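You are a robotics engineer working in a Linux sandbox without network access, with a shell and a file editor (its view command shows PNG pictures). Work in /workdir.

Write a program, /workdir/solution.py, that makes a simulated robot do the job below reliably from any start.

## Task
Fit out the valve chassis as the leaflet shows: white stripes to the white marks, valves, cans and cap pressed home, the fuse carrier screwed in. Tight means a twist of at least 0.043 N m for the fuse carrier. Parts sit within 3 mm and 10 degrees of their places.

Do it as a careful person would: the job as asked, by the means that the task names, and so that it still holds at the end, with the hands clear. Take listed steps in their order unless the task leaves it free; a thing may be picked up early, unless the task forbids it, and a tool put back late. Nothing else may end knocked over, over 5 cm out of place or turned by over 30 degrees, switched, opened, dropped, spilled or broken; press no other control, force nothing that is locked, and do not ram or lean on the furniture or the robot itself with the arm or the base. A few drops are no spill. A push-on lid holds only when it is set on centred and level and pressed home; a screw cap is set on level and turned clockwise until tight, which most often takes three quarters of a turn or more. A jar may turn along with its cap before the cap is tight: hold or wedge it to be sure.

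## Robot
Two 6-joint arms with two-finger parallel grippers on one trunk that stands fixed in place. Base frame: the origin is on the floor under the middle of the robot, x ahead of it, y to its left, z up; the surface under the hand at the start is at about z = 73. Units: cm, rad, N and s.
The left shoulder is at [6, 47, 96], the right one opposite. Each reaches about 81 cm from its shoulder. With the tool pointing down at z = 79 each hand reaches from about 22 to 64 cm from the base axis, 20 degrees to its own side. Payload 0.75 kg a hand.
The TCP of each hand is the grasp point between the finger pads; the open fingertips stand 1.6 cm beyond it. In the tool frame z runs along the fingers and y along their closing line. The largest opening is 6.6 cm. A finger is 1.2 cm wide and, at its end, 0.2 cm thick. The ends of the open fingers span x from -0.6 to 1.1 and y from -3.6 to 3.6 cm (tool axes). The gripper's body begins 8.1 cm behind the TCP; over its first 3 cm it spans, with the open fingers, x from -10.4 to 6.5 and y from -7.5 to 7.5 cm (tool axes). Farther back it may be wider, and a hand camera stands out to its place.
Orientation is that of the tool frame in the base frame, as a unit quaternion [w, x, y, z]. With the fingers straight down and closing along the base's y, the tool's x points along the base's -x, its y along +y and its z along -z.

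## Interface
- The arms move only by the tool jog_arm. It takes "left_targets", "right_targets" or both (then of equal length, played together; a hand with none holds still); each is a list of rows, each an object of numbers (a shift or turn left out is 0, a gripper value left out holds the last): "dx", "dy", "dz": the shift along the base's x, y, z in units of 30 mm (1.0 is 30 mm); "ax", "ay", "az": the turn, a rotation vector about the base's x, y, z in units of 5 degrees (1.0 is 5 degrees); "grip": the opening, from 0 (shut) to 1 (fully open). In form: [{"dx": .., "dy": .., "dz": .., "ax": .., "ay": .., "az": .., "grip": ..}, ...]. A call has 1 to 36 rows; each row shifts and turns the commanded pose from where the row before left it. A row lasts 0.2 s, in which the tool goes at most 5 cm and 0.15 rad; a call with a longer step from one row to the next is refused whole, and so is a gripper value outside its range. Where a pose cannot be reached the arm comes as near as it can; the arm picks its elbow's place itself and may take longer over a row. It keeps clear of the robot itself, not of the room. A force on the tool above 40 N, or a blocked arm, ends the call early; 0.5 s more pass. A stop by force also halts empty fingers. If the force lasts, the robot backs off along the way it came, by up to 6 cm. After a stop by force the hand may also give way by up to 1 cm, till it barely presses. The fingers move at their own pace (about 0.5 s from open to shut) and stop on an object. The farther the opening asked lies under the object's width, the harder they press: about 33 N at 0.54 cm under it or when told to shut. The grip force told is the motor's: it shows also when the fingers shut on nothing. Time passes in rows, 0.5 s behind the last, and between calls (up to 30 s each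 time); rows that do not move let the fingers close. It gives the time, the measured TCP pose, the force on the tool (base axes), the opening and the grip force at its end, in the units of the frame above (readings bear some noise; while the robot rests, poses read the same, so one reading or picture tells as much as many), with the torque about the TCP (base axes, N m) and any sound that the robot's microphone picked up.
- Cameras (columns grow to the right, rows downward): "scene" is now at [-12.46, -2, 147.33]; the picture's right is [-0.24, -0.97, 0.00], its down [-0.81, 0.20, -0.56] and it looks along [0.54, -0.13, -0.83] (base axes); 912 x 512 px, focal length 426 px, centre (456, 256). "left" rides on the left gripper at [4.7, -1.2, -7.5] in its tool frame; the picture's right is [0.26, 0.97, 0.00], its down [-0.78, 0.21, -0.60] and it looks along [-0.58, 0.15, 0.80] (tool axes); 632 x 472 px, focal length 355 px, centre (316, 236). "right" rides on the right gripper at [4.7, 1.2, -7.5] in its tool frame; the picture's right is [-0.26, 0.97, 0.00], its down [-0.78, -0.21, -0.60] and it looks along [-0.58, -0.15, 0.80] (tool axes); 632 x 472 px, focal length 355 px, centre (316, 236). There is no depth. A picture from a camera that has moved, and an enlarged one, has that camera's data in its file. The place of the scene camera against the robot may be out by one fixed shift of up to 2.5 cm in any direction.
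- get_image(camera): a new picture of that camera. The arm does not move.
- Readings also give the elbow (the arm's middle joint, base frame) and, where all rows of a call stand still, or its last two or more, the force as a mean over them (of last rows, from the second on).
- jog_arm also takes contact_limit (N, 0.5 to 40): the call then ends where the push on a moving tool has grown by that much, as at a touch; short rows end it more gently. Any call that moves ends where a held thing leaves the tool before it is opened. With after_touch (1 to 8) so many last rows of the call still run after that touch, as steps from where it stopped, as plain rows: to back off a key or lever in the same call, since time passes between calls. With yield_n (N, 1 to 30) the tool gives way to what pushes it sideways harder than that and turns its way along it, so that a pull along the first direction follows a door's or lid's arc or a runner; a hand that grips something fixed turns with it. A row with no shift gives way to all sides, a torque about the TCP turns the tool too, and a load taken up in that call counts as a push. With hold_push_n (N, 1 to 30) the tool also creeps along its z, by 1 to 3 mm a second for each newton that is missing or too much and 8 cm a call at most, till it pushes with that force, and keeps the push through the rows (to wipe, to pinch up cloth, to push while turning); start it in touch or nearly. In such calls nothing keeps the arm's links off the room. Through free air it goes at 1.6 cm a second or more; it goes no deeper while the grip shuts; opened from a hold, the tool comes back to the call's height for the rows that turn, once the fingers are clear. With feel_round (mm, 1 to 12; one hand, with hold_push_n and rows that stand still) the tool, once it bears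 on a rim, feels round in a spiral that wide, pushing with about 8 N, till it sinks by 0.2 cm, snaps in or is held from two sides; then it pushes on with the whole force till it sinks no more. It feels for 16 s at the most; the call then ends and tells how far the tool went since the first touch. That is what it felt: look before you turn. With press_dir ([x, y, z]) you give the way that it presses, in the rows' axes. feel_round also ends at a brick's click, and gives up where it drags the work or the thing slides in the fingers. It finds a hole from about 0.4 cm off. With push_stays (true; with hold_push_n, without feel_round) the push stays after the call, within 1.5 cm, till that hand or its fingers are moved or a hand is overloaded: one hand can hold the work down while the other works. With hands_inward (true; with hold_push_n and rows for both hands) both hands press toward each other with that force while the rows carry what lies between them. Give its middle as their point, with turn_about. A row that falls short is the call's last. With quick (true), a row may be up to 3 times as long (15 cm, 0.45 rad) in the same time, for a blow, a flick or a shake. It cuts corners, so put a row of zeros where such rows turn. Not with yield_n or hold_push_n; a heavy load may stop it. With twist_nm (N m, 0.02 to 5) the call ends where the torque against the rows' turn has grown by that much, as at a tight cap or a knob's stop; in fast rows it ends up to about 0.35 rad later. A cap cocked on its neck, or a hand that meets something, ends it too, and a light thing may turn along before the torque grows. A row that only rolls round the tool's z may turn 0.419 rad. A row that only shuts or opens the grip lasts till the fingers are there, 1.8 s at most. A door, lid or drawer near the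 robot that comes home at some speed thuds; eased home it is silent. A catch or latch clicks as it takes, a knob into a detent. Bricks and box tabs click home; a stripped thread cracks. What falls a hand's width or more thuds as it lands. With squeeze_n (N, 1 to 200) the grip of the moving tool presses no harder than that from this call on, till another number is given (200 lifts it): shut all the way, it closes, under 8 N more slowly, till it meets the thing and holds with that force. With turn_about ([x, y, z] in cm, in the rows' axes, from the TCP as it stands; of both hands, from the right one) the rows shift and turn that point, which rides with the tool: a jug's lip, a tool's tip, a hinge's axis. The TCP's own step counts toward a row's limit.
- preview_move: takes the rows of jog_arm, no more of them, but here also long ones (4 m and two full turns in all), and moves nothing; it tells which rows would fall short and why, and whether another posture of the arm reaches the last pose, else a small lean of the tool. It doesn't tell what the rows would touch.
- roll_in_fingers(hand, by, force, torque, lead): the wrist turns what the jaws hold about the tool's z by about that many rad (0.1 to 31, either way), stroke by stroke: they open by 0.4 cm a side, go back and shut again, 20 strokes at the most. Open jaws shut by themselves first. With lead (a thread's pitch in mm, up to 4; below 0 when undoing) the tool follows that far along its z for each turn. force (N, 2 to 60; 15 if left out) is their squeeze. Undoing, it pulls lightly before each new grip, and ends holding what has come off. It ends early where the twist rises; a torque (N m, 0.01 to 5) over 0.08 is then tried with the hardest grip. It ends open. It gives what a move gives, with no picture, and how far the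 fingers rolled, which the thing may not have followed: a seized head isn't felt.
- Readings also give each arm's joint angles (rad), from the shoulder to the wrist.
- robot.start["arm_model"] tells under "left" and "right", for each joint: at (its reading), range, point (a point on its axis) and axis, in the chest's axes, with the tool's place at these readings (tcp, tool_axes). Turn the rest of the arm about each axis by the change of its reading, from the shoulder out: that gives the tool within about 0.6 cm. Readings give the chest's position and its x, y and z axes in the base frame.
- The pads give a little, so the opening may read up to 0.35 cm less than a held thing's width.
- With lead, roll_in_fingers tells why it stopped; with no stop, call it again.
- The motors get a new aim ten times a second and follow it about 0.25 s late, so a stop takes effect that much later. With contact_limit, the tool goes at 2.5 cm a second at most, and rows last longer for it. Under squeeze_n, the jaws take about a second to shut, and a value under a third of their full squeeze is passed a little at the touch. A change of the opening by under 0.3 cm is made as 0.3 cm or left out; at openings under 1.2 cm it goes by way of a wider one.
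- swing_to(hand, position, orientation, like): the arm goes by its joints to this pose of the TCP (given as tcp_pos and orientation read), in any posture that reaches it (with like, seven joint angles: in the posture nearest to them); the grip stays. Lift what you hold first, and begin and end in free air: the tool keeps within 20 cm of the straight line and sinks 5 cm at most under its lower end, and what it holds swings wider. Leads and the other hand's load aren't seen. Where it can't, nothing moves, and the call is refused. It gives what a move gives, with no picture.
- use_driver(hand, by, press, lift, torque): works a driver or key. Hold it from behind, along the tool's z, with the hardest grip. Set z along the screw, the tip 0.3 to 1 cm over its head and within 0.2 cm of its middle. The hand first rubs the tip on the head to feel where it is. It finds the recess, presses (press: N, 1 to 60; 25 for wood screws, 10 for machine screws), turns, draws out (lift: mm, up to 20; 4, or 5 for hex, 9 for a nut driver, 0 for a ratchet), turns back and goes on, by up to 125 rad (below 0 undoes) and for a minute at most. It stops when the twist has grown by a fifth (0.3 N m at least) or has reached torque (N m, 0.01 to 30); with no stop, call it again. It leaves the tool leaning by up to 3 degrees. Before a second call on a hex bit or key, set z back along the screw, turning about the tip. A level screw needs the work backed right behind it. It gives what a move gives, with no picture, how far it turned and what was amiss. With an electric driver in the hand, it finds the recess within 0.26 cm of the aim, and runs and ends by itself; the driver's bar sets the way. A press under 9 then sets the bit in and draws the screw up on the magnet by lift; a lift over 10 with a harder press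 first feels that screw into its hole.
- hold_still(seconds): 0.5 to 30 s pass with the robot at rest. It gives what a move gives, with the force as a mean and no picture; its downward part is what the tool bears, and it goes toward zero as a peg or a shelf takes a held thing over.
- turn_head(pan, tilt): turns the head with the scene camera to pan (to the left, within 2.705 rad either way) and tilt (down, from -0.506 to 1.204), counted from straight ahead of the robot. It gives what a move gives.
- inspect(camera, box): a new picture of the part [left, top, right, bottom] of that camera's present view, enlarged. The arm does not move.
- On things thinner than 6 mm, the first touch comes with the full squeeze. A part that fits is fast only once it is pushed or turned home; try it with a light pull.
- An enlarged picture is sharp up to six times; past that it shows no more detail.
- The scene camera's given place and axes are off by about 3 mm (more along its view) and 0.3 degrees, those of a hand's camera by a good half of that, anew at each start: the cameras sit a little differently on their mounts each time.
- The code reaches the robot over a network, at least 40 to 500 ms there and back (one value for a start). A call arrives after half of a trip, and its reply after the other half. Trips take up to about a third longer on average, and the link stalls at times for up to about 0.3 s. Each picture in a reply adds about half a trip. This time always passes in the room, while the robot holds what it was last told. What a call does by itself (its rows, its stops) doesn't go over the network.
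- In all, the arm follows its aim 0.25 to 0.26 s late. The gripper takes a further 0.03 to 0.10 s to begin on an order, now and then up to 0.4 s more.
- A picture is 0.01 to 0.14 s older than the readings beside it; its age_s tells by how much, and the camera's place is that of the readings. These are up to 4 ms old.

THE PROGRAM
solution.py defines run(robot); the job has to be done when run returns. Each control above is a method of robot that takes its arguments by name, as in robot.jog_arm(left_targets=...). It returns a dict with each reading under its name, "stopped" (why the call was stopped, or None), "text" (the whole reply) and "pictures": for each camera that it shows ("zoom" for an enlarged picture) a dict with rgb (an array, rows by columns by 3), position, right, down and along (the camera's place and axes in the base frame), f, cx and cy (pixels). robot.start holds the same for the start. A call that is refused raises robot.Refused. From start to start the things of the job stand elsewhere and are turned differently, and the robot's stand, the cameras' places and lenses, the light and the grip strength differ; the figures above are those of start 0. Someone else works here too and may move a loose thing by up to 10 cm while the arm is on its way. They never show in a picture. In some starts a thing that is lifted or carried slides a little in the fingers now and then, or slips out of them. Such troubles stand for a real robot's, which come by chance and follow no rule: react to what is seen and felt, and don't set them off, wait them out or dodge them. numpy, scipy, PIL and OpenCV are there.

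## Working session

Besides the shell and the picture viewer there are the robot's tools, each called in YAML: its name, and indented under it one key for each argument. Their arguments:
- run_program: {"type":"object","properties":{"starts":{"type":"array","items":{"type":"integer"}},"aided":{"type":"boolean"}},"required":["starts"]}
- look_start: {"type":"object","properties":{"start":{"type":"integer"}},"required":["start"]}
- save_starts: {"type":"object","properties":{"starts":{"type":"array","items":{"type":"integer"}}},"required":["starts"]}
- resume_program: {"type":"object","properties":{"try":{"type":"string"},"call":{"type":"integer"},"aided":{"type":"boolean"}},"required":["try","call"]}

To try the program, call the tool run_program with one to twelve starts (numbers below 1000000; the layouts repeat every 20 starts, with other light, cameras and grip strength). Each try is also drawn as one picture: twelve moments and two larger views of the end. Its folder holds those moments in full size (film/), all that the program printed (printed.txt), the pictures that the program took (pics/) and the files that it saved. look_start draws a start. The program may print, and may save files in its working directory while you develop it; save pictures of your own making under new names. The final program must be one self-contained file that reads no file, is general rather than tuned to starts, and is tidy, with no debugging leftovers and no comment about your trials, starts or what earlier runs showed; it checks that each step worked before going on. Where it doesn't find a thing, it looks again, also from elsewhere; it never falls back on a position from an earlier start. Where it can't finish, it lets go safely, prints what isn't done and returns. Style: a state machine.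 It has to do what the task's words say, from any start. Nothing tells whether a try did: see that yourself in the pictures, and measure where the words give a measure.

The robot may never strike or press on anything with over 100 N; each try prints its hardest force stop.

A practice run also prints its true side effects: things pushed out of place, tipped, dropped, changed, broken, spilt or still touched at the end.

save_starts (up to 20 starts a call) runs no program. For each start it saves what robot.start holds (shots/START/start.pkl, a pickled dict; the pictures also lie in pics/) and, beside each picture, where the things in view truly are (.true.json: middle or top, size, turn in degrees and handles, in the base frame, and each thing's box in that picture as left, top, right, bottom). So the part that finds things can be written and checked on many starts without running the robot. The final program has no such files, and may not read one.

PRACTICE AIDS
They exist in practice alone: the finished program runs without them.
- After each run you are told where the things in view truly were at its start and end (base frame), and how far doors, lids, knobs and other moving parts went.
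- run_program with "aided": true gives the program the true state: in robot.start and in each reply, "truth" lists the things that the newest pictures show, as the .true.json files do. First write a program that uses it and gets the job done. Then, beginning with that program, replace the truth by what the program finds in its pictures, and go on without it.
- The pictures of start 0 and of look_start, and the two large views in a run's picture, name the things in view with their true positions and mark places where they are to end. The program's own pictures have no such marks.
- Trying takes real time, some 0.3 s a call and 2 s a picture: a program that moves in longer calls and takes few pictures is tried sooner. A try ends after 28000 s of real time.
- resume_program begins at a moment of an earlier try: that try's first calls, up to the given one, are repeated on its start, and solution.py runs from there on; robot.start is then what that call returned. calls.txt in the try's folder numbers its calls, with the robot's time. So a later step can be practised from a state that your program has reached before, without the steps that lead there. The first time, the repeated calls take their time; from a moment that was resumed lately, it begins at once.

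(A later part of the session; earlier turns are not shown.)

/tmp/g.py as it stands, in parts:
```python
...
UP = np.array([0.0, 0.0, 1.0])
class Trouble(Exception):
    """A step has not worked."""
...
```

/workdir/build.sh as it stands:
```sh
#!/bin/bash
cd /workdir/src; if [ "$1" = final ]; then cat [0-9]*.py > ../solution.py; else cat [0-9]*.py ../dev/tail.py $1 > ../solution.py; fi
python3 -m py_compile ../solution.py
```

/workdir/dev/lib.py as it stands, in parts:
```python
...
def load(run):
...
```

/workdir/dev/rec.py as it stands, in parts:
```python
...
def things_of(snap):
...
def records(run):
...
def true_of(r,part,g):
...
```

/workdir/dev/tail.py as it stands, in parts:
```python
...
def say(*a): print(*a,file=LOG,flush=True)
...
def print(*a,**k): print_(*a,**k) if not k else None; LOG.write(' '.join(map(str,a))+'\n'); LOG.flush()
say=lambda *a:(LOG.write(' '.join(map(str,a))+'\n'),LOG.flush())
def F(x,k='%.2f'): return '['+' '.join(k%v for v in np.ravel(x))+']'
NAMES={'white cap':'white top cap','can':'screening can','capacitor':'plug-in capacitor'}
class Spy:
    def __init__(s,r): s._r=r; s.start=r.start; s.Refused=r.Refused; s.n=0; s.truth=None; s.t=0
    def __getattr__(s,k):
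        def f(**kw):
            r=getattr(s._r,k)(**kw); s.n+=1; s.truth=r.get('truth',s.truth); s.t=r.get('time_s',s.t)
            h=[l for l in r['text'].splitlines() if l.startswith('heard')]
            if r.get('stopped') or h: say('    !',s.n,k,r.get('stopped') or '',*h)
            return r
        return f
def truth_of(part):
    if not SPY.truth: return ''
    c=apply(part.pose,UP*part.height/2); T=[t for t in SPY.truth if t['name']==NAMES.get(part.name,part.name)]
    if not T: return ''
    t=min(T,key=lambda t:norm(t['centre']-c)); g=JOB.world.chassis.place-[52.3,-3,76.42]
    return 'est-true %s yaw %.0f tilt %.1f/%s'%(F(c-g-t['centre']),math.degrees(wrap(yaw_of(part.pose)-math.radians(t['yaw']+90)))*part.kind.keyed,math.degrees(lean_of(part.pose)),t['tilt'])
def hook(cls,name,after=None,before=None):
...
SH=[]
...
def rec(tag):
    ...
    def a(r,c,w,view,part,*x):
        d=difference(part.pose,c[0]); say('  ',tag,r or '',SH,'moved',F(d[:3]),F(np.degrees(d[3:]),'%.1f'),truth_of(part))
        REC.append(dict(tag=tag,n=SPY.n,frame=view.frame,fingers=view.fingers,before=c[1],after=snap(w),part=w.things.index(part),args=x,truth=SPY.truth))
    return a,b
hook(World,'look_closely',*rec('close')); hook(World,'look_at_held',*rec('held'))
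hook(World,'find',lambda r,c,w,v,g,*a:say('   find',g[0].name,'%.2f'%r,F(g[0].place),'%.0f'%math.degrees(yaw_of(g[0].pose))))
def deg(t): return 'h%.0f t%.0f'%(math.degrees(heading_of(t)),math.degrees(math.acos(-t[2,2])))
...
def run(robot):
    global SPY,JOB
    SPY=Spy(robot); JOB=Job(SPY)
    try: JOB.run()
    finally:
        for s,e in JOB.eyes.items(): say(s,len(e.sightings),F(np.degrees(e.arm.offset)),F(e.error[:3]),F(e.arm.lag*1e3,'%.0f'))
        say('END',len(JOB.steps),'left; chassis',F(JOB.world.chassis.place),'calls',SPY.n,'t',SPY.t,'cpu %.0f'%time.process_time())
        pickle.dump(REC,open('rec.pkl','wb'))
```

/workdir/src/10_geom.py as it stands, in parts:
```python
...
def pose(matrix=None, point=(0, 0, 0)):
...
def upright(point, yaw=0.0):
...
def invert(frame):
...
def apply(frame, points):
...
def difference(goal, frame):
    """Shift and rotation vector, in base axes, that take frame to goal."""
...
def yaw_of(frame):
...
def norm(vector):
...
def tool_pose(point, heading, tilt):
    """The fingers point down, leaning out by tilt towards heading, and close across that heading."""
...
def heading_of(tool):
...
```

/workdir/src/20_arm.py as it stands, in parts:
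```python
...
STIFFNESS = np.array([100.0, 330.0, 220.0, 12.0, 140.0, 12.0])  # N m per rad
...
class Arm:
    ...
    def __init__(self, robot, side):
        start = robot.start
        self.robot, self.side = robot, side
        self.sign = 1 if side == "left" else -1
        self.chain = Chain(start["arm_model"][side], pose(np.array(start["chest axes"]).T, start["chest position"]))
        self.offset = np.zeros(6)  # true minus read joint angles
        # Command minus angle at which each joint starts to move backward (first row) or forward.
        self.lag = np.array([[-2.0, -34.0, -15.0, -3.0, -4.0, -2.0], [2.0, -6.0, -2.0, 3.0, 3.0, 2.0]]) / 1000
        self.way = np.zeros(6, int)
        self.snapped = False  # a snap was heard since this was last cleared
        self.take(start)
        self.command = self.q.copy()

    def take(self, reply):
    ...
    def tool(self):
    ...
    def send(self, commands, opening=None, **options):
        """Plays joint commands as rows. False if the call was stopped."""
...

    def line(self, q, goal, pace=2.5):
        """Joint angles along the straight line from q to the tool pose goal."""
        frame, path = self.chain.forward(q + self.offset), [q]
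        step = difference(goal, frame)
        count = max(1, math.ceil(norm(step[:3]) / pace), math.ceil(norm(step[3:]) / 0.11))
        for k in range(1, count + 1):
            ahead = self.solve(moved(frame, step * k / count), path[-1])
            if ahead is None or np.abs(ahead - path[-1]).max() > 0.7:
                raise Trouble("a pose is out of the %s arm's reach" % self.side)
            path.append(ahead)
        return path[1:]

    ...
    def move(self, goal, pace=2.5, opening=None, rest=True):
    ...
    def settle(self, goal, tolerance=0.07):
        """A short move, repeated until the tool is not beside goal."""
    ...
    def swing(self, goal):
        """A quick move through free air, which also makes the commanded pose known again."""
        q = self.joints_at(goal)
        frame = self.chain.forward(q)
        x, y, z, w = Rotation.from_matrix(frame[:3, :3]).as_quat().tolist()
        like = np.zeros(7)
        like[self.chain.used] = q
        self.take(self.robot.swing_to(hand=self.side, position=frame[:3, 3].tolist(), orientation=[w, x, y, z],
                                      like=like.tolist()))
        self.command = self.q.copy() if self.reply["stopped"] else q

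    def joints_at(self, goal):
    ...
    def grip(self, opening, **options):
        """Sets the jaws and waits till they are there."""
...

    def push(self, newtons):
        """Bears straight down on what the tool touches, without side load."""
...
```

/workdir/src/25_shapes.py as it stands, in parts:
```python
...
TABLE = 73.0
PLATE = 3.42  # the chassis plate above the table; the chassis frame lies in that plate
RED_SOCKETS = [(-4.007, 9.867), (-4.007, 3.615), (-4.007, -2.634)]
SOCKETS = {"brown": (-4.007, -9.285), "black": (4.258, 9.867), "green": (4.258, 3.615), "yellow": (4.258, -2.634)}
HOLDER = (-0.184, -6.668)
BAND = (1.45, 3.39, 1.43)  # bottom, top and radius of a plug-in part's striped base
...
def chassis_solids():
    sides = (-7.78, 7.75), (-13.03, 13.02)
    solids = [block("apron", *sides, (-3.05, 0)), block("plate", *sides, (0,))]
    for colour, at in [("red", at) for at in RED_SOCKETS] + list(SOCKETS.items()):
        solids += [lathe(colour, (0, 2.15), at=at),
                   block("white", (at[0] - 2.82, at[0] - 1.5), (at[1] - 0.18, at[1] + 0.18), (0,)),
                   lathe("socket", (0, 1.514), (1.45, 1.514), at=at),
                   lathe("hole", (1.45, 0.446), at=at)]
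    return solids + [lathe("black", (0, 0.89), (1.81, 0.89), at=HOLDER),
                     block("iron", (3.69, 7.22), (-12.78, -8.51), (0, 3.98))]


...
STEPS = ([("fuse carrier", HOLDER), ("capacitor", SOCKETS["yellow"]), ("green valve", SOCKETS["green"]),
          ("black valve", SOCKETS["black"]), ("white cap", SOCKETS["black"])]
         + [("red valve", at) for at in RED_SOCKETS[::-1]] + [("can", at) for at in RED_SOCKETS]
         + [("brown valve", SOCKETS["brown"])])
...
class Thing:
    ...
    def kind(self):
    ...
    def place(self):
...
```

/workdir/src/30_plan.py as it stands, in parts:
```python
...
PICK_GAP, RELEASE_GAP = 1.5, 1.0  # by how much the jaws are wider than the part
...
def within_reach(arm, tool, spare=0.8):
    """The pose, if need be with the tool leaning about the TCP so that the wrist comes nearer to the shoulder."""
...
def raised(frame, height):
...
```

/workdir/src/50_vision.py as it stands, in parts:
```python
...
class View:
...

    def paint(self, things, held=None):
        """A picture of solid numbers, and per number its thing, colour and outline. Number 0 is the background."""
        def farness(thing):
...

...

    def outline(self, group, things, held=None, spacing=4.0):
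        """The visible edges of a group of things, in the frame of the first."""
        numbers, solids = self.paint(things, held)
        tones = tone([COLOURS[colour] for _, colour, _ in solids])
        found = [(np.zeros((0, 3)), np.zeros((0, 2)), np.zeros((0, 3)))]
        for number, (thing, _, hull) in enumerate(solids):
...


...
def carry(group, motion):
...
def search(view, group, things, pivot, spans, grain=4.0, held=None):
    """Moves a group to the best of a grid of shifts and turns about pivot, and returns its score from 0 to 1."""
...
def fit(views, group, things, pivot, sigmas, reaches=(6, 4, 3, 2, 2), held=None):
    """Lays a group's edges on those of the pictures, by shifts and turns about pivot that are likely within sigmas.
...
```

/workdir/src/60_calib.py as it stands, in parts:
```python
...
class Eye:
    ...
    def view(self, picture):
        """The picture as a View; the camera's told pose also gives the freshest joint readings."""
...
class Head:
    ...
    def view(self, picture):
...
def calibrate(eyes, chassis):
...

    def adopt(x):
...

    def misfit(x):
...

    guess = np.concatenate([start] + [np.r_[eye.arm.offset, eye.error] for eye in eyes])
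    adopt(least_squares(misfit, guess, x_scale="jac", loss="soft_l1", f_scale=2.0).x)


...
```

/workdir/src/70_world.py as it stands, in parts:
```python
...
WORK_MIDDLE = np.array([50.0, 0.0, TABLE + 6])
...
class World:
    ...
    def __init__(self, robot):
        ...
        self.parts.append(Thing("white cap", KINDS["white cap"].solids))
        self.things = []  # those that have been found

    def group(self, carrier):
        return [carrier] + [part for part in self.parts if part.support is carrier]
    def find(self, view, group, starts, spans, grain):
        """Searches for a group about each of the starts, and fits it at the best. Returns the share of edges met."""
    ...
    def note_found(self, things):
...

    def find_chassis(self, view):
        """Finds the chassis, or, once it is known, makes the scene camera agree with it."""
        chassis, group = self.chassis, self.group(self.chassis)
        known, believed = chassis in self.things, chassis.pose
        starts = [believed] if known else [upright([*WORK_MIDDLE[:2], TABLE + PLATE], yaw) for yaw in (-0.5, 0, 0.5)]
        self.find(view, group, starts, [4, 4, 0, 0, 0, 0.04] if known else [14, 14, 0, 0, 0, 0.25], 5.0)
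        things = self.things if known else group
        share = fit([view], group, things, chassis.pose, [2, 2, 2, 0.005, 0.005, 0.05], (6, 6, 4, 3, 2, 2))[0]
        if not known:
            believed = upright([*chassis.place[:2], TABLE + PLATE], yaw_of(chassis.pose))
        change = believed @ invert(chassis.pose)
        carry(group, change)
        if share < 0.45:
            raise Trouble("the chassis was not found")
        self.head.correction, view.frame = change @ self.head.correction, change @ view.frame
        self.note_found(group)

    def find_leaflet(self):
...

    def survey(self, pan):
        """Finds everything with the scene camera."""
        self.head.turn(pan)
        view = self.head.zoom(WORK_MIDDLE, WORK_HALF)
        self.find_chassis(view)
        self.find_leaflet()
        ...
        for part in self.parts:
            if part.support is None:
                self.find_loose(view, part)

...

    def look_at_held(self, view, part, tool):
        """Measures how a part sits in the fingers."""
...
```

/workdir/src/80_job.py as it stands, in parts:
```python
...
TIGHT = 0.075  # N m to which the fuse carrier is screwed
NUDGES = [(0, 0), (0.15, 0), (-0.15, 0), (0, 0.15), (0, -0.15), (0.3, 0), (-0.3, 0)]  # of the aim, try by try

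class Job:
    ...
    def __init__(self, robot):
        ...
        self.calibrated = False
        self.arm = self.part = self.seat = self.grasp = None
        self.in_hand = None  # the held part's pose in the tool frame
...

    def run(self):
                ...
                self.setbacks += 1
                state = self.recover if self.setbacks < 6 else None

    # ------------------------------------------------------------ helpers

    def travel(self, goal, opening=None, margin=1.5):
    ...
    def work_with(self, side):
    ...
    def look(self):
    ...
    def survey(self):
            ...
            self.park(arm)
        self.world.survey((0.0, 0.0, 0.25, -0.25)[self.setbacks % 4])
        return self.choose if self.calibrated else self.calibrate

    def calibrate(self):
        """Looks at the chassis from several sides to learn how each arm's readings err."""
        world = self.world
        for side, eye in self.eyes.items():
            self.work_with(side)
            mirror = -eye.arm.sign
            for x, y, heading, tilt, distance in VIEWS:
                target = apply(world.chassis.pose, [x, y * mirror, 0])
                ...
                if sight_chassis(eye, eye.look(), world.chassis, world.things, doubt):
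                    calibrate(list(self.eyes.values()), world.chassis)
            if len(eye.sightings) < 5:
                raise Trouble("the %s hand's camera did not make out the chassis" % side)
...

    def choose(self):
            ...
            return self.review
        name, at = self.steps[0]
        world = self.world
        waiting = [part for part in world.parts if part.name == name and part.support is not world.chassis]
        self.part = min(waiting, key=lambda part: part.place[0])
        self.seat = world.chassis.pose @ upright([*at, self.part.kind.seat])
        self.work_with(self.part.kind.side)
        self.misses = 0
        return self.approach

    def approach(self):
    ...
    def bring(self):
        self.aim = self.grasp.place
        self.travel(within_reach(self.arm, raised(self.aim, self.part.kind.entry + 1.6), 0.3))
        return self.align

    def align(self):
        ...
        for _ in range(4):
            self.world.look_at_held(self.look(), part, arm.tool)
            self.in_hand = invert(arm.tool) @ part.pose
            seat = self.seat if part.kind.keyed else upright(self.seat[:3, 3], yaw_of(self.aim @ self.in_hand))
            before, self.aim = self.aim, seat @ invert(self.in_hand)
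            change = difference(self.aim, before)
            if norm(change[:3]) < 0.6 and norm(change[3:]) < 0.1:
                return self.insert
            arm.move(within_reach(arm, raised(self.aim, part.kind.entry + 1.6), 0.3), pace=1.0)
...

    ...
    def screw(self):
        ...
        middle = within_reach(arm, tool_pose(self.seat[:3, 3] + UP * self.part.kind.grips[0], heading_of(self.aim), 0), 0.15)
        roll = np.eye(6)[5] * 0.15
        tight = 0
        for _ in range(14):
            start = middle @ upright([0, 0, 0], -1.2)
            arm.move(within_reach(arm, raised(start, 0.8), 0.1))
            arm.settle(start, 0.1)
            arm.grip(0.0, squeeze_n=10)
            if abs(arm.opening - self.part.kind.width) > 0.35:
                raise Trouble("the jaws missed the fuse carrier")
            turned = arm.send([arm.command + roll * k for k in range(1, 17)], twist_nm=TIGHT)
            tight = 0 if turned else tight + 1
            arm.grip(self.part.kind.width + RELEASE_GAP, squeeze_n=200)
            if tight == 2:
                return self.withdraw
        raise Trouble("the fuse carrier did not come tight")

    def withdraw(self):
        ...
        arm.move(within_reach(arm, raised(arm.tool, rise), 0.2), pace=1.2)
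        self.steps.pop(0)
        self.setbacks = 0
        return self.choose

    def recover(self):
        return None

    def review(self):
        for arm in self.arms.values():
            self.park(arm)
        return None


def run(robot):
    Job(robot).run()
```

```bash
cd /workdir && python3 - <<'EOF'
import re
p='src/25_shapes.py'; s=open(p).read()
s=s.replace('RED_SOCKETS = [(-4.007, 9.867), (-4.007, 3.615), (-4.007, -2.634)]','RED_SOCKETS = [(-4.0, 9.8), (-4.0, 3.6), (-4.0, -2.6)]')
s=s.replace('{"brown": (-4.007, -9.285), "black": (4.258, 9.867), "green": (4.258, 3.615), "yellow": (4.258, -2.634)}','{"brown": (-4.0, -9.2), "black": (4.2, 9.8), "green": (4.2, 3.6), "yellow": (4.2, -2.6)}')
s=s.replace('HOLDER = (-0.184, -6.668)','HOLDER = (-0.2, -6.6)')
s=s.replace('(-7.78, 7.75), (-13.03, 13.02)','(-7.75, 7.65), (-12.92, 12.92)').replace('(-3.05, 0)','(-3.03, 0)').replace('(0, 2.15)','(0, 2.14)')
s=s.replace('at[0] - 2.82','at[0] - 2.8').replace('at[1] - 0.18, at[1] + 0.18','at[1] - 0.17, at[1] + 0.17').replace('(0, 1.514), (1.45, 1.514)','(0, 1.5), (1.45, 1.5)').replace('0.446','0.44')
s=s.replace('(0, 0.89), (1.81, 0.89)','(0, 0.89), (1.8, 0.89)').replace('(3.69, 7.22), (-12.78, -8.51), (0, 3.98)','(3.62, 7.13), (-12.66, -8.42), (0, 3.95)')
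open(p,'w').write(s)
EOF
cat > /tmp/a.py <<'EOF'
exec(open('/workdir/dev/rec.py').read())
for run in ('017_start1','018_start58'):
  R=records(run)
  for r in R:
    if r['tag']!='held': continue
    T=things_of(r['after']); part=T[r['part']]; ch=T[0]; v=r['view']
    t=true_of(r,part,ch.place-[52.3,-3,76.42])
    rel=lambda:apply(invert(ch.pose),apply(part.pose,UP*part.height/2))-(np.array(t['centre'])-[52.3,-3,76.42])
    e0=rel(); p0=ch.pose
    grp=[ch]+[u for u in T if u.support is ch]
    seat=upright([*part.place[:2],ch.place[2]+1.45])
    sh,cov=fit([v],grp,T,seat,[.5,.5,.5,.01,.01,.02],(6,4,3,2,2),part)
    d=difference(ch.pose@invert(p0)@seat,seat)
    print('%-13s'%part.name,F(rel()),'share %.2f'%sh,'d',F(d[:3]),F(np.degrees(d[3:]),'%.1f'))
EOF
python3 /tmp/a.py
```

```text
fuse carrier  [0.00 -0.04 -0.21] share 0.94 d [-0.06 -0.06 0.13] [0.0 -0.1 0.1]
capacitor     [0.01 -0.09 -0.08] share 0.98 d [-0.09 -0.08 0.18] [-0.1 -0.2 -0.1]
capacitor     [0.03 -0.10 0.01] share 0.90 d [-0.10 -0.08 0.14] [-0.0 -0.2 -0.1]
green valve   [-0.09 0.01 0.12] share 0.89 d [-0.10 -0.05 0.11] [-0.1 0.2 -0.4]
black valve   [0.10 0.01 -0.02] share 0.86 d [-0.19 0.06 0.12] [0.1 -0.5 0.2]
white cap     [0.16 0.07 -0.10] share 0.81 d [-0.12 0.04 0.15] [0.3 -0.4 0.0]
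red valve     [-0.04 0.10 0.13] share 0.88 d [-0.13 0.04 0.17] [-0.0 0.0 -0.2]
red valve     [-0.09 0.06 0.13] share 0.85 d [-0.11 0.06 0.13] [-0.1 -0.1 -0.0]
red valve     [0.02 -0.00 0.04] share 0.88 d [-0.16 0.06 0.16] [0.2 -0.0 0.1]
can           [-0.14 -0.09 0.18] share 0.78 d [-0.03 -0.07 -0.02] [0.3 -0.2 0.1]
can           [0.06 -0.05 -0.03] share 0.86 d [-0.09 -0.08 0.13] [-0.0 -0.1 -0.1]
can           [-0.04 -0.03 0.01] share 0.86 d [-0.05 -0.09 0.06] [0.2 -0.2 0.1]
brown valve   [0.02 -0.02 -0.11] share 0.89 d [-0.13 -0.14 0.23] [-0.3 0.1 -0.2]
fuse carrier  [-0.10 0.03 -0.10] share 0.94 d [-0.02 -0.07 0.17] [-0.1 -0.1 -0.0]
capacitor     [-0.08 -0.04 0.05] share 0.94 d [-0.03 -0.06 0.13] [0.0 -0.3 0.1]
green valve   [-0.03 0.09 0.02] share 0.88 d [-0.10 0.14 0.15] [0.1 -0.0 -0.0]
black valve   [0.15 0.02 -0.05] share 0.88 d [-0.10 0.03 0.19] [0.1 -0.7 0.2]
white cap     [0.15 0.11 -0.06] share 0.81 d [-0.08 0.04 0.18] [0.2 -0.4 0.0]
red valve     [-0.01 0.01 0.08] share 0.85 d [-0.10 0.11 0.08] [-0.0 0.0 -0.1]
red valve     [-0.04 0.08 0.03] share 0.86 d [-0.10 0.15 0.11] [0.0 0.1 -0.1]
red valve     [-0.08 0.06 0.12] share 0.86 d [-0.08 0.13 0.11] [-0.0 0.0 -0.1]
red valve     [-0.07 -0.01 0.08] share 0.85 d [-0.07 0.06 0.13] [-0.1 -0.1 -0.1]
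red valve     [-0.10 0.09 0.08] share 0.84 d [-0.05 0.08 0.14] [-0.1 -0.1 -0.0]
red valve     [-0.06 0.02 0.07] share 0.85 d [-0.07 0.08 0.14] [-0.1 -0.1 -0.1]
red valve     [-0.00 0.09 -0.04] share 0.89 d [-0.05 0.07 0.21] [0.3 0.0 0.2]
can           [-0.07 -0.04 0.13] share 0.76 d [0.02 -0.12 0.03] [0.2 -0.2 0.4]
can           [0.03 -0.12 -0.03] share 0.79 d [-0.00 -0.06 0.11] [-0.2 -0.2 0.0]
can           [-0.10 -0.01 0.09] share 0.84 d [-0.02 -0.09 0.08] [0.1 -0.2 0.2]
brown valve   [-0.03 -0.00 -0.02] share 0.83 d [-0.11 -0.14 0.22] [-0.1 0.0 -0.1]
```

```bash
cd /workdir && cat > /tmp/a.py <<'EOF'
exec(open('/workdir/dev/rec.py').read())
RR=[r for run in ('017_start1','018_start58') for r in records(run) if r['tag']=='held']
for name,alone,sig in [('all loose',0,[.5,.5,.5,.01,.01,.02]),('alone loose',1,[.5,.5,.5,.01,.01,.02]),('all flat',0,[.5,.5,.5,.001,.001,.02]),('alone flat',1,[.5,.5,.5,.001,.001,.02])]:
  E=[]
  for r in RR:
    T=things_of(r['after']); part=T[r['part']]; ch=T[0]; v=r['view']
    t=true_of(r,part,ch.place-[52.3,-3,76.42])
    rel=lambda:apply(invert(ch.pose),apply(part.pose,UP*part.height/2))-(np.array(t['centre'])-[52.3,-3,76.42])
    grp=[ch]+[u for u in T if u.support is ch]
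    for u in grp[1:]:
        at=min([a for _,a in STEPS],key=lambda a:norm(apply(ch.pose,[*a,0])[:2]-u.place[:2])); u.pose=ch.pose@upright([*at,u.kind.seat])
    seat=upright([*part.place[:2],ch.place[2]+1.45])
    sh,cov=fit([v],grp[:1] if alone else grp,T,seat,sig,(6,4,3,2,2),part)
    s=1 if part.kind.side=='left' else -1
    E.append([*(rel()*[1,s,1]),sh])
  E=np.array(E); print(name,'mean',F(E.mean(0)),'sd',F(E.std(0)),'max',F(np.abs(E).max(0)),'min share %.2f'%E[:,3].min())
EOF
python3 /tmp/a.py; python3 -c "
import pickle;s=pickle.load(open('/workdir/shots/0/start.pkl','rb'));print(s['arm_model']['right']['range'],s['arm_model']['right']['axis'])"; grep -rhE "leaves|left the|slip" runs/*/printed.txt runs/*/log.txt 2>/dev/null | sort | uniq -c | head
```

```text
all loose mean [-0.03 0.04 0.01 0.90] sd [0.05 0.04 0.08 0.03] max [0.12 0.10 0.21 0.98] min share 0.82
alone loose mean [-0.02 0.05 -0.00 0.93] sd [0.06 0.05 0.09 0.03] max [0.11 0.17 0.21 0.99] min share 0.85
all flat mean [-0.04 0.04 0.01 0.90] sd [0.05 0.04 0.08 0.03] max [0.13 0.11 0.21 0.98] min share 0.84
alone flat mean [-0.03 0.04 0.00 0.93] sd [0.05 0.04 0.08 0.03] max [0.12 0.11 0.21 0.98] min share 0.85
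[[-3.05433, 3.05433], [-1.81514, 1.22173], [0.0, 0.0], [0.03491, 3.10669], [-3.05433, 3.05433], [-1.8326, 2.19911], [-3.05433, 3.05433]] [[0.0, 0.0, 1.0], [-0.5538, 0.8327, 0.0], [0.0, 0.0, 0.0], [-0.5538, 0.8327, 0.0], [0.8289, 0.5512, -0.0951], [-0.5536, 0.8328, 0.0021], [-0.0123, -0.0057, -0.9999]]
```

```bash
cd /workdir && python3 - <<'EOF'
def sub(p,*pairs):
    s=open(p).read()
    for a,b in pairs:
        assert s.count(a)==1,(p,a,s.count(a))
        s=s.replace(a,b)
    open(p,'w').write(s)
sub('src/20_arm.py',
("""                self.command = self.q.copy()
                return False""","""                self.reckon_command()
                return False"""),
("""    def line(self, q""","""    def reckon_command(self):
        \"\"\"After a stop, the command follows from where the joints are and from what they bear.\"\"\"
        self.command = self.q + self.lag.mean(axis=0) - self.torques / STIFFNESS

    def line(self, q"""),
("""        self.command = self.q.copy() if self.reply["stopped"] else q
""","""        self.command = q
        if self.reply["stopped"]:
            self.reckon_command()
            raise Trouble("the %s arm was stopped: %s" % (self.side, self.reply["stopped"]))
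"""),
("""    def push(self, newtons):""","""    def roll(self, angle, **options):
        \"\"\"Turns the last joint alone, clockwise as seen along the fingers. False if the call was stopped.\"\"\"
        shares = np.linspace(0, 1, math.ceil(abs(angle) / 0.135) + 1)[1:]
        return self.send([self.command + np.eye(6)[5] * angle * share for share in shares], **options)

    def push(self, newtons):"""))
sub('src/50_vision.py',
("""        numbers, solids = self.paint(things, held)
        tones =""","""        numbers, solids = self.paint(things, held)
        spacing = 2.0 if len(group) == 1 and group[0].height < 3 else 4.0
        tones ="""),
("held=None, spacing=4.0):","held=None):"))
sub('src/60_calib.py',
("""    adopt(least_squares(misfit, guess, x_scale="jac", loss="soft_l1", f_scale=2.0).x)
""","""    gaps = misfit(least_squares(misfit, guess, x_scale="jac", loss="soft_l1", f_scale=2.0).x)
    return math.sqrt(np.mean(gaps ** 2))
"""),
("""explain all sightings.\"\"\"""","""explain all sightings.

    Returns the remaining misfit, which is about 1 when all is well.
    \"\"\""""))
sub('src/70_world.py',
("""        self.things = []  # those that have been found
""","""        self.things = []  # those that have been found
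        self.anchored = False  # the scene camera has been made to agree with the calibrated arms
"""),
("""        \"\"\"Finds the chassis, or, once it is known, makes the scene camera agree with it.\"\"\"
        chassis, group = self.chassis, self.group(self.chassis)
        known, believed = chassis in self.things, chassis.pose
        starts = [believed] if known else [upright([*WORK_MIDDLE[:2], TABLE + PLATE], yaw) for yaw in (-0.5, 0, 0.5)]
        self.find(view, group, starts, [4, 4, 0, 0, 0, 0.04] if known else [14, 14, 0, 0, 0, 0.25], 5.0)
        things = self.things if known else group
        share = fit([view], group, things, chassis.pose, [2, 2, 2, 0.005, 0.005, 0.05], (6, 6, 4, 3, 2, 2))[0]
        if not known:
            believed = upright([*chassis.place[:2], TABLE + PLATE], yaw_of(chassis.pose))
        change = believed @ invert(chassis.pose)
        carry(group, change)
        if share < 0.45:
            raise Trouble("the chassis was not found")
        self.head.correction, view.frame = change @ self.head.correction, change @ view.frame
        self.note_found(group)
""","""        \"\"\"Finds the chassis. Until the scene camera is anchored, the camera is set right by it.\"\"\"
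        chassis, group = self.chassis, self.group(self.chassis)
        believed = chassis.pose
        starts = [upright([*WORK_MIDDLE[:2], TABLE + PLATE], yaw) for yaw in (-0.5, 0, 0.5)]
        share = self.find(view, group, starts, [14, 14, 0, 0, 0, 0.25], 5.0)
        things = self.things if chassis in self.things else group
        if not self.anchored:
            share = fit([view], group, things, chassis.pose, [2, 2, 2, 0.005, 0.005, 0.05], (6, 6, 4, 3, 2, 2))[0]
        if share < 0.45:
            carry(group, believed @ invert(chassis.pose))
            raise Trouble("the chassis was not found")
        if not self.anchored:
            level = believed if measured else upright([*chassis.place[:2], TABLE + PLATE], yaw_of(chassis.pose))
            change = level @ invert(chassis.pose)
            carry(group, change)
            self.head.correction, view.frame = change @ self.head.correction, change @ view.frame
            self.anchored = measured
        self.note_found(group)
"""),
("def find_chassis(self, view):","def find_chassis(self, view, measured):"),
("""    def survey(self, pan):
        \"\"\"Finds everything with the scene camera.\"\"\"""","""    def survey(self, pan, measured, held):
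        \"\"\"Finds everything with the scene camera. With measured, the hand cameras have placed the chassis.\"\"\""""),
("self.find_chassis(view)","self.find_chassis(view, measured)"),
("if part.support is None:\n                self.find_loose","if part.support is None and part is not held:\n                self.find_loose"),
("""    def look_at_held(self""","""    def look_at_chassis(self, view, seat, held=None):
        \"\"\"Measures the chassis about a seat in a hand camera's view.\"\"\"
        chassis, group, pivot = self.chassis, self.group(self.chassis), upright(seat[:3, 3])
        believed = chassis.pose
        for spans in (None, [1.5, 1.5, 0.5, 0, 0, 0.08]):
            if spans:
                search(view, group, self.things, pivot, spans, 5.0, held)
            if fit([view], group, self.things, pivot, [0.3, 0.3, 0.15, 1e-4, 1e-4, 0.015], held=held)[0] > 0.6:
                return
            carry(group, believed @ invert(chassis.pose))
        raise Trouble("the chassis is not where it was")

    def look_at_held(self"""))
sub('src/80_job.py',
("""        self.arm = self.part = self.seat = self.grasp = None""","""        self.arm = self.part = self.grasp = None"""),
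("""                state = self.recover if self.setbacks < 6 else None

    # ------------------------------------------------------------ helpers
""","""                state = self.recover if self.setbacks < 4 else None

    # ------------------------------------------------------------ helpers

    @property
    def seat(self):
        return self.world.chassis.pose @ upright([*self.steps[0][1], self.part.kind.seat])

    @property
    def held(self):
        return None if self.in_hand is None else self.part
"""),
("""        self.world.survey((0.0, 0.0, 0.25, -0.25)[self.setbacks % 4])
""","""        if self.held:
            self.part.pose = self.arm.tool @ self.in_hand
        self.world.survey((0.0, 0.0, 0.25, -0.25)[self.setbacks % 4], self.calibrated, self.held)
"""),
("""        world = self.world
        for side, eye in self.eyes.items():
            self.work_with(side)""","""        world = self.world
        for eye in self.eyes.values():
            eye.sightings.clear()
        for side, eye in self.eyes.items():
            self.work_with(side)"""),
("""                    calibrate(list(self.eyes.values()), world.chassis)
""","""                    if calibrate(list(self.eyes.values()), world.chassis) > 3:
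                        raise Trouble("the views of the chassis do not agree")
"""),
("""        name, at = self.steps[0]
        world = self.world
        waiting = [part for part in world.parts if part.name == name and part.support is not world.chassis]
        self.part = min(waiting, key=lambda part: part.place[0])
        self.seat = world.chassis.pose @ upright([*at, self.part.kind.seat])
        self.work_with(self.part.kind.side)
        self.misses = 0
        return self.approach
""","""        name, world = self.steps[0][0], self.world
        if self.part is None:
            waiting = [part for part in world.parts if part.name == name and part.support is not world.chassis]
            self.part = min(waiting, key=lambda part: part.place[0])
        self.work_with(self.part.kind.side)
        self.misses = 0
        if self.part.support is world.chassis:
            return None
        return self.bring if self.held else self.approach
"""),
("""        self.aim = self.grasp.place
""","""        seat = self.seat
        if not self.part.kind.keyed:
            seat = upright(seat[:3, 3], yaw_of(self.grasp.place @ self.in_hand))
        self.aim = seat @ invert(self.in_hand)
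"""),
("""            self.world.look_at_held(self.look(), part, arm.tool)
            self.in_hand = invert(arm.tool) @ part.pose
""","""            view = self.look()
            self.world.look_at_held(view, part, arm.tool)
            self.in_hand = invert(arm.tool) @ part.pose
            self.world.look_at_chassis(view, self.seat, part)
"""),
("""        roll = np.eye(6)[5] * 0.15
        tight = 0
        for _ in range(14):
            start = middle @ upright([0, 0, 0], -1.2)
            arm.move(within_reach(arm, raised(start, 0.8), 0.1))
            arm.settle(start, 0.1)
            arm.grip(0.0, squeeze_n=10)
            if abs(arm.opening - self.part.kind.width) > 0.35:
                raise Trouble("the jaws missed the fuse carrier")
            turned = arm.send([arm.command + roll * k for k in range(1, 17)], twist_nm=TIGHT)
            tight = 0 if turned else tight + 1
            arm.grip(self.part.kind.width + RELEASE_GAP, squeeze_n=200)
            if tight == 2:
                return self.withdraw
""","""        start = middle @ upright([0, 0, 0], -STROKE / 2)
        arm.move(start)
        for _ in range(12):
            error = difference(start, arm.tool)
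            if norm(error[:2]) > 0.15 or abs(error[2]) > 0.3:
                arm.settle(start, 0.1)
            wrist = arm.command[5]
            arm.grip(0.0, squeeze_n=10)
            if abs(arm.opening - self.part.kind.width) > 0.35:
                raise Trouble("the jaws missed the fuse carrier")
            tight = not arm.roll(STROKE, twist_nm=TIGHT) and not arm.roll(0.9, twist_nm=TIGHT)
            arm.grip(self.part.kind.width + RELEASE_GAP, squeeze_n=200)
            if tight:
                return self.withdraw
            arm.roll(wrist - arm.command[5])
"""),
("""NUDGES =""","""STROKE = 2.4  # of the wrist, when it screws
NUDGES ="""),
("""        self.steps.pop(0)
        self.setbacks = 0
""","""        if part.name == "fuse carrier":
            arm.swing(within_reach(arm, tool_pose(arm.tool[:3, 3] + UP * 3, heading_of(self.aim), 0.3)))
        self.steps.pop(0)
        self.part, self.setbacks = None, 0
"""),
("""    def recover(self):
        return None
""","""    def recover(self):
        \"\"\"Gets the hand clear, keeping hold of a part that is still in it, before everything is looked for anew.\"\"\"
        arm, part = self.arm, self.part
        if arm is None or arm.side in self.parked:
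            return self.survey
        arm.send([arm.command] * 3)
        if self.held and abs(arm.opening - part.kind.width) > 0.35:
            self.in_hand = None
        if part and not self.held and arm.opening < part.kind.width + 0.5:
            arm.grip(part.kind.width + RELEASE_GAP)
        arm.move(within_reach(arm, raised(arm.tool, np.clip(TABLE + 22 - arm.tool[2, 3], 1, 14))), pace=1.2)
        return self.survey
"""))
sub('dev/tail.py',
("hook(World,'find',","""def ch_a(r,c,w,view,seat,*a):
    d=difference(w.chassis.pose@invert(c)@seat,seat); say('   chassis',r or '',SH,F(d[:3]),'%.1f'%math.degrees(d[5]),truth_of(JOB.part))
hook(World,'look_at_chassis',ch_a,lambda w,*a:(SH.clear(),w.chassis.pose)[1])
hook(None,'calibrate',lambda r,c,*a:CAL.append(r)); CAL=[]
hook(Arm,'roll',lambda r,c,a,x,**k:say('   roll %.1f'%x,F(a.tool[:3,3]),F(a.force,'%.0f'),'%.2f'%a.torques[5]))
hook(World,'find',"""),
("say('END',","say('cal',F(CAL,'%.1f')); pickle.dump(TRUTH,open('truth.pkl','wb'))\n        say('END',"),
("            h=[l for l","            watch(s,r,k)\n            h=[l for l"),
("class Spy:","""TRUTH=[]; LAST={}
def watch(s,r,k):
    if 'truth' in r and k in('get_image','inspect'):
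        TRUTH.append((s.n,s.t,r['truth']))
        for t in r['truth']:
            if t['name'] in('valve stand','small valve stand','valve chassis','white top cap','leaflet','scrap tray'):
                o=LAST.get(t['name']); LAST[t['name']]=t
                if o and norm(np.subtract(o['centre'],t['centre']))>.55 and t['centre'][2]<(80 if t['name']!='leaflet' else 99): say('    MOVED',t['name'],o['centre'],o['yaw'],'->',t['centre'],t['yaw'])
class Spy:"""),
("REC.append(dict(tag=tag,","REC.append(dict(pic=dict(f=view.focal,cx=view.centre[0]+.5,cy=view.centre[1]+.5,rgb=cv2.imencode('.png',view.rgb.astype(np.uint8))[1]),tag=tag,"),
("def truth_of(part):\n    if not SPY.truth: return ''","def truth_of(part):\n    if not SPY.truth: return ''\n    ch=[t for t in SPY.truth if t['name']=='valve chassis']; cc=np.array(ch[0]['centre'])-[0,0,.28] if ch else np.array([52.3,-3,76.42])"),
("g=JOB.world.chassis.place-[52.3,-3,76.42]","g=JOB.world.chassis.place-cc"))
EOF
./build.sh; cat dev/mock.py; cat dev/p1.py
```

```text
import sys, os, pickle, json, numpy as np, runpy
os.chdir('/tmp'); S=runpy.run_path('/workdir/solution.py'); globals().update(S)
class Mock:
    def __init__(s,n):
        s.start=pickle.load(open(f'/workdir/shots/{n}/start.pkl','rb')); s.r=dict(s.start); s.r['truth']=json.load(open(f'/workdir/shots/{n}/pics/000_scene.true.json'))['things']
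        s.A={k:Arm(s,k) for k in ('left','right')}; s.T={k:a.tool for k,a in s.A.items()}; s.q={k:a.q for k,a in s.A.items()}; s.n=0
    def put(s,k,T,q=None):
        q=s.A[k].chain.inverse(T,s.q[k] if q is None else q); assert q is not None; s.q[k]=q; s.T[k]=T
        x,y,z,w=Rotation.from_matrix(T[:3,:3]).as_quat(); s.r=dict(s.r); s.r.update({k+'_tcp_pos':T[:3,3],k+'_orientation':[w,x,y,z],k+'_joint angles':np.insert(q,2,0)}); return s.r
    def jog_arm(s,**kw):
        for k in s.A:
            for r in kw.get(k+'_targets',[]): s.put(k,moved(s.T[k],np.r_[[3*r.get(a,0) for a in ('dx','dy','dz')],np.radians([5*r.get(a,0) for a in ('ax','ay','az')])]))
            if V and k+'_targets' in kw: print(k,np.round(s.T[k][:3,3],1),np.round(s.q[k],2))
        return s.r
    def swing_to(s,hand,position,orientation,like): return s.put(hand,pose(Rotation.from_quat(np.roll(orientation,-1)).as_matrix(),position),np.delete(like,2))
    def turn_head(s,**k): return s.r
    def get_image(s,**k): return s.r
    def inspect(s,**k): return dict(s.r,pictures={'zoom':s.r['pictures']['scene']})
for i,n in enumerate(sys.argv[1:]): V=i==0; run(Mock(int(n)))
from lib import *
class R: pass
NAMES={'white top cap':'white cap','screening can':'can','plug-in capacitor':'capacitor'}
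def world_of(n):
    r=R(); r.start=pickle.load(open(f'/workdir/shots/{n}/start.pkl','rb')); T={t['name']:t for t in json.load(open(f'/workdir/shots/{n}/pics/000_scene.true.json'))['things']}
    j=Job(r); w=j.world; w.chassis.pose=upright([52.3,-3,76.42]); w.leaflet.pose=pose(rot([0,.49,0]),[64,-7,73])
    LS={4:(50,20,-90),16:(55.4,18.4,-93),19:(59,19,-90)}
    for side,nm in (('left','valve stand'),('right','small valve stand')):
        x,y,a=(*T[nm]['centre'][:2],T[nm]['yaw']) if nm in T else LS[n]
        carry(w.group(w.stands[side]),upright([x,y,73],D(a+90)))
    for p,s in zip(w.parts,[25,-40,10,45,-15,-30,0,35,0,0,0,0]): p.pose=p.pose@upright([0,0,0],D(s)); p.spin_known=True
    w.parts[-1].pose=upright([*T['white top cap']['centre'][:2],73]); w.things=[w.chassis,w.leaflet,*w.stands.values(),*w.parts]
    return j
def deg(t): return 'h%4.0f'%(math.degrees(heading_of(t)))
if __name__=='__main__':
  for n in map(int,sys.argv[2:]):
    j=world_of(n); w=j.world; t0=time.time(); out=[]
    for name,at in STEPS:
        part=min([p for p in w.parts if p.name==name and p.support is not w.chassis],key=lambda p:p.place[0]); arm=j.arms[part.kind.side]; seat=w.chassis.pose@upright([*at,part.kind.seat]); oth=[t for t in w.things if t is not part]
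        try: g=plan_grasp(arm,part,seat,w.things)
        except Trouble as e: print(n,e); continue
        c1=Obstacles(oth,part.pose).clearance(gripper_points(part.kind.width+PICK_GAP),[g.pick]); c2=Obstacles(oth,seat).clearance(gripper_points(part.kind.width+RELEASE_GAP),[g.place])
        if g.cost>float(sys.argv[1]): print(n,'%-13s %.2f grip %.1f t%2.0f'%(name,g.cost,g.pick[2,3]-part.place[2],np.degrees(math.acos(-g.pick[2,2]))),deg(g.pick),deg(g.place),'clear %.2f %.2f reach %.1f %.1f'%(c1,c2,spare_reach(arm,g.pick),spare_reach(arm,g.place)))
        part.pose,part.support=seat,w.chassis
    print(n,'%.0fs'%(time.time()-t0))
```

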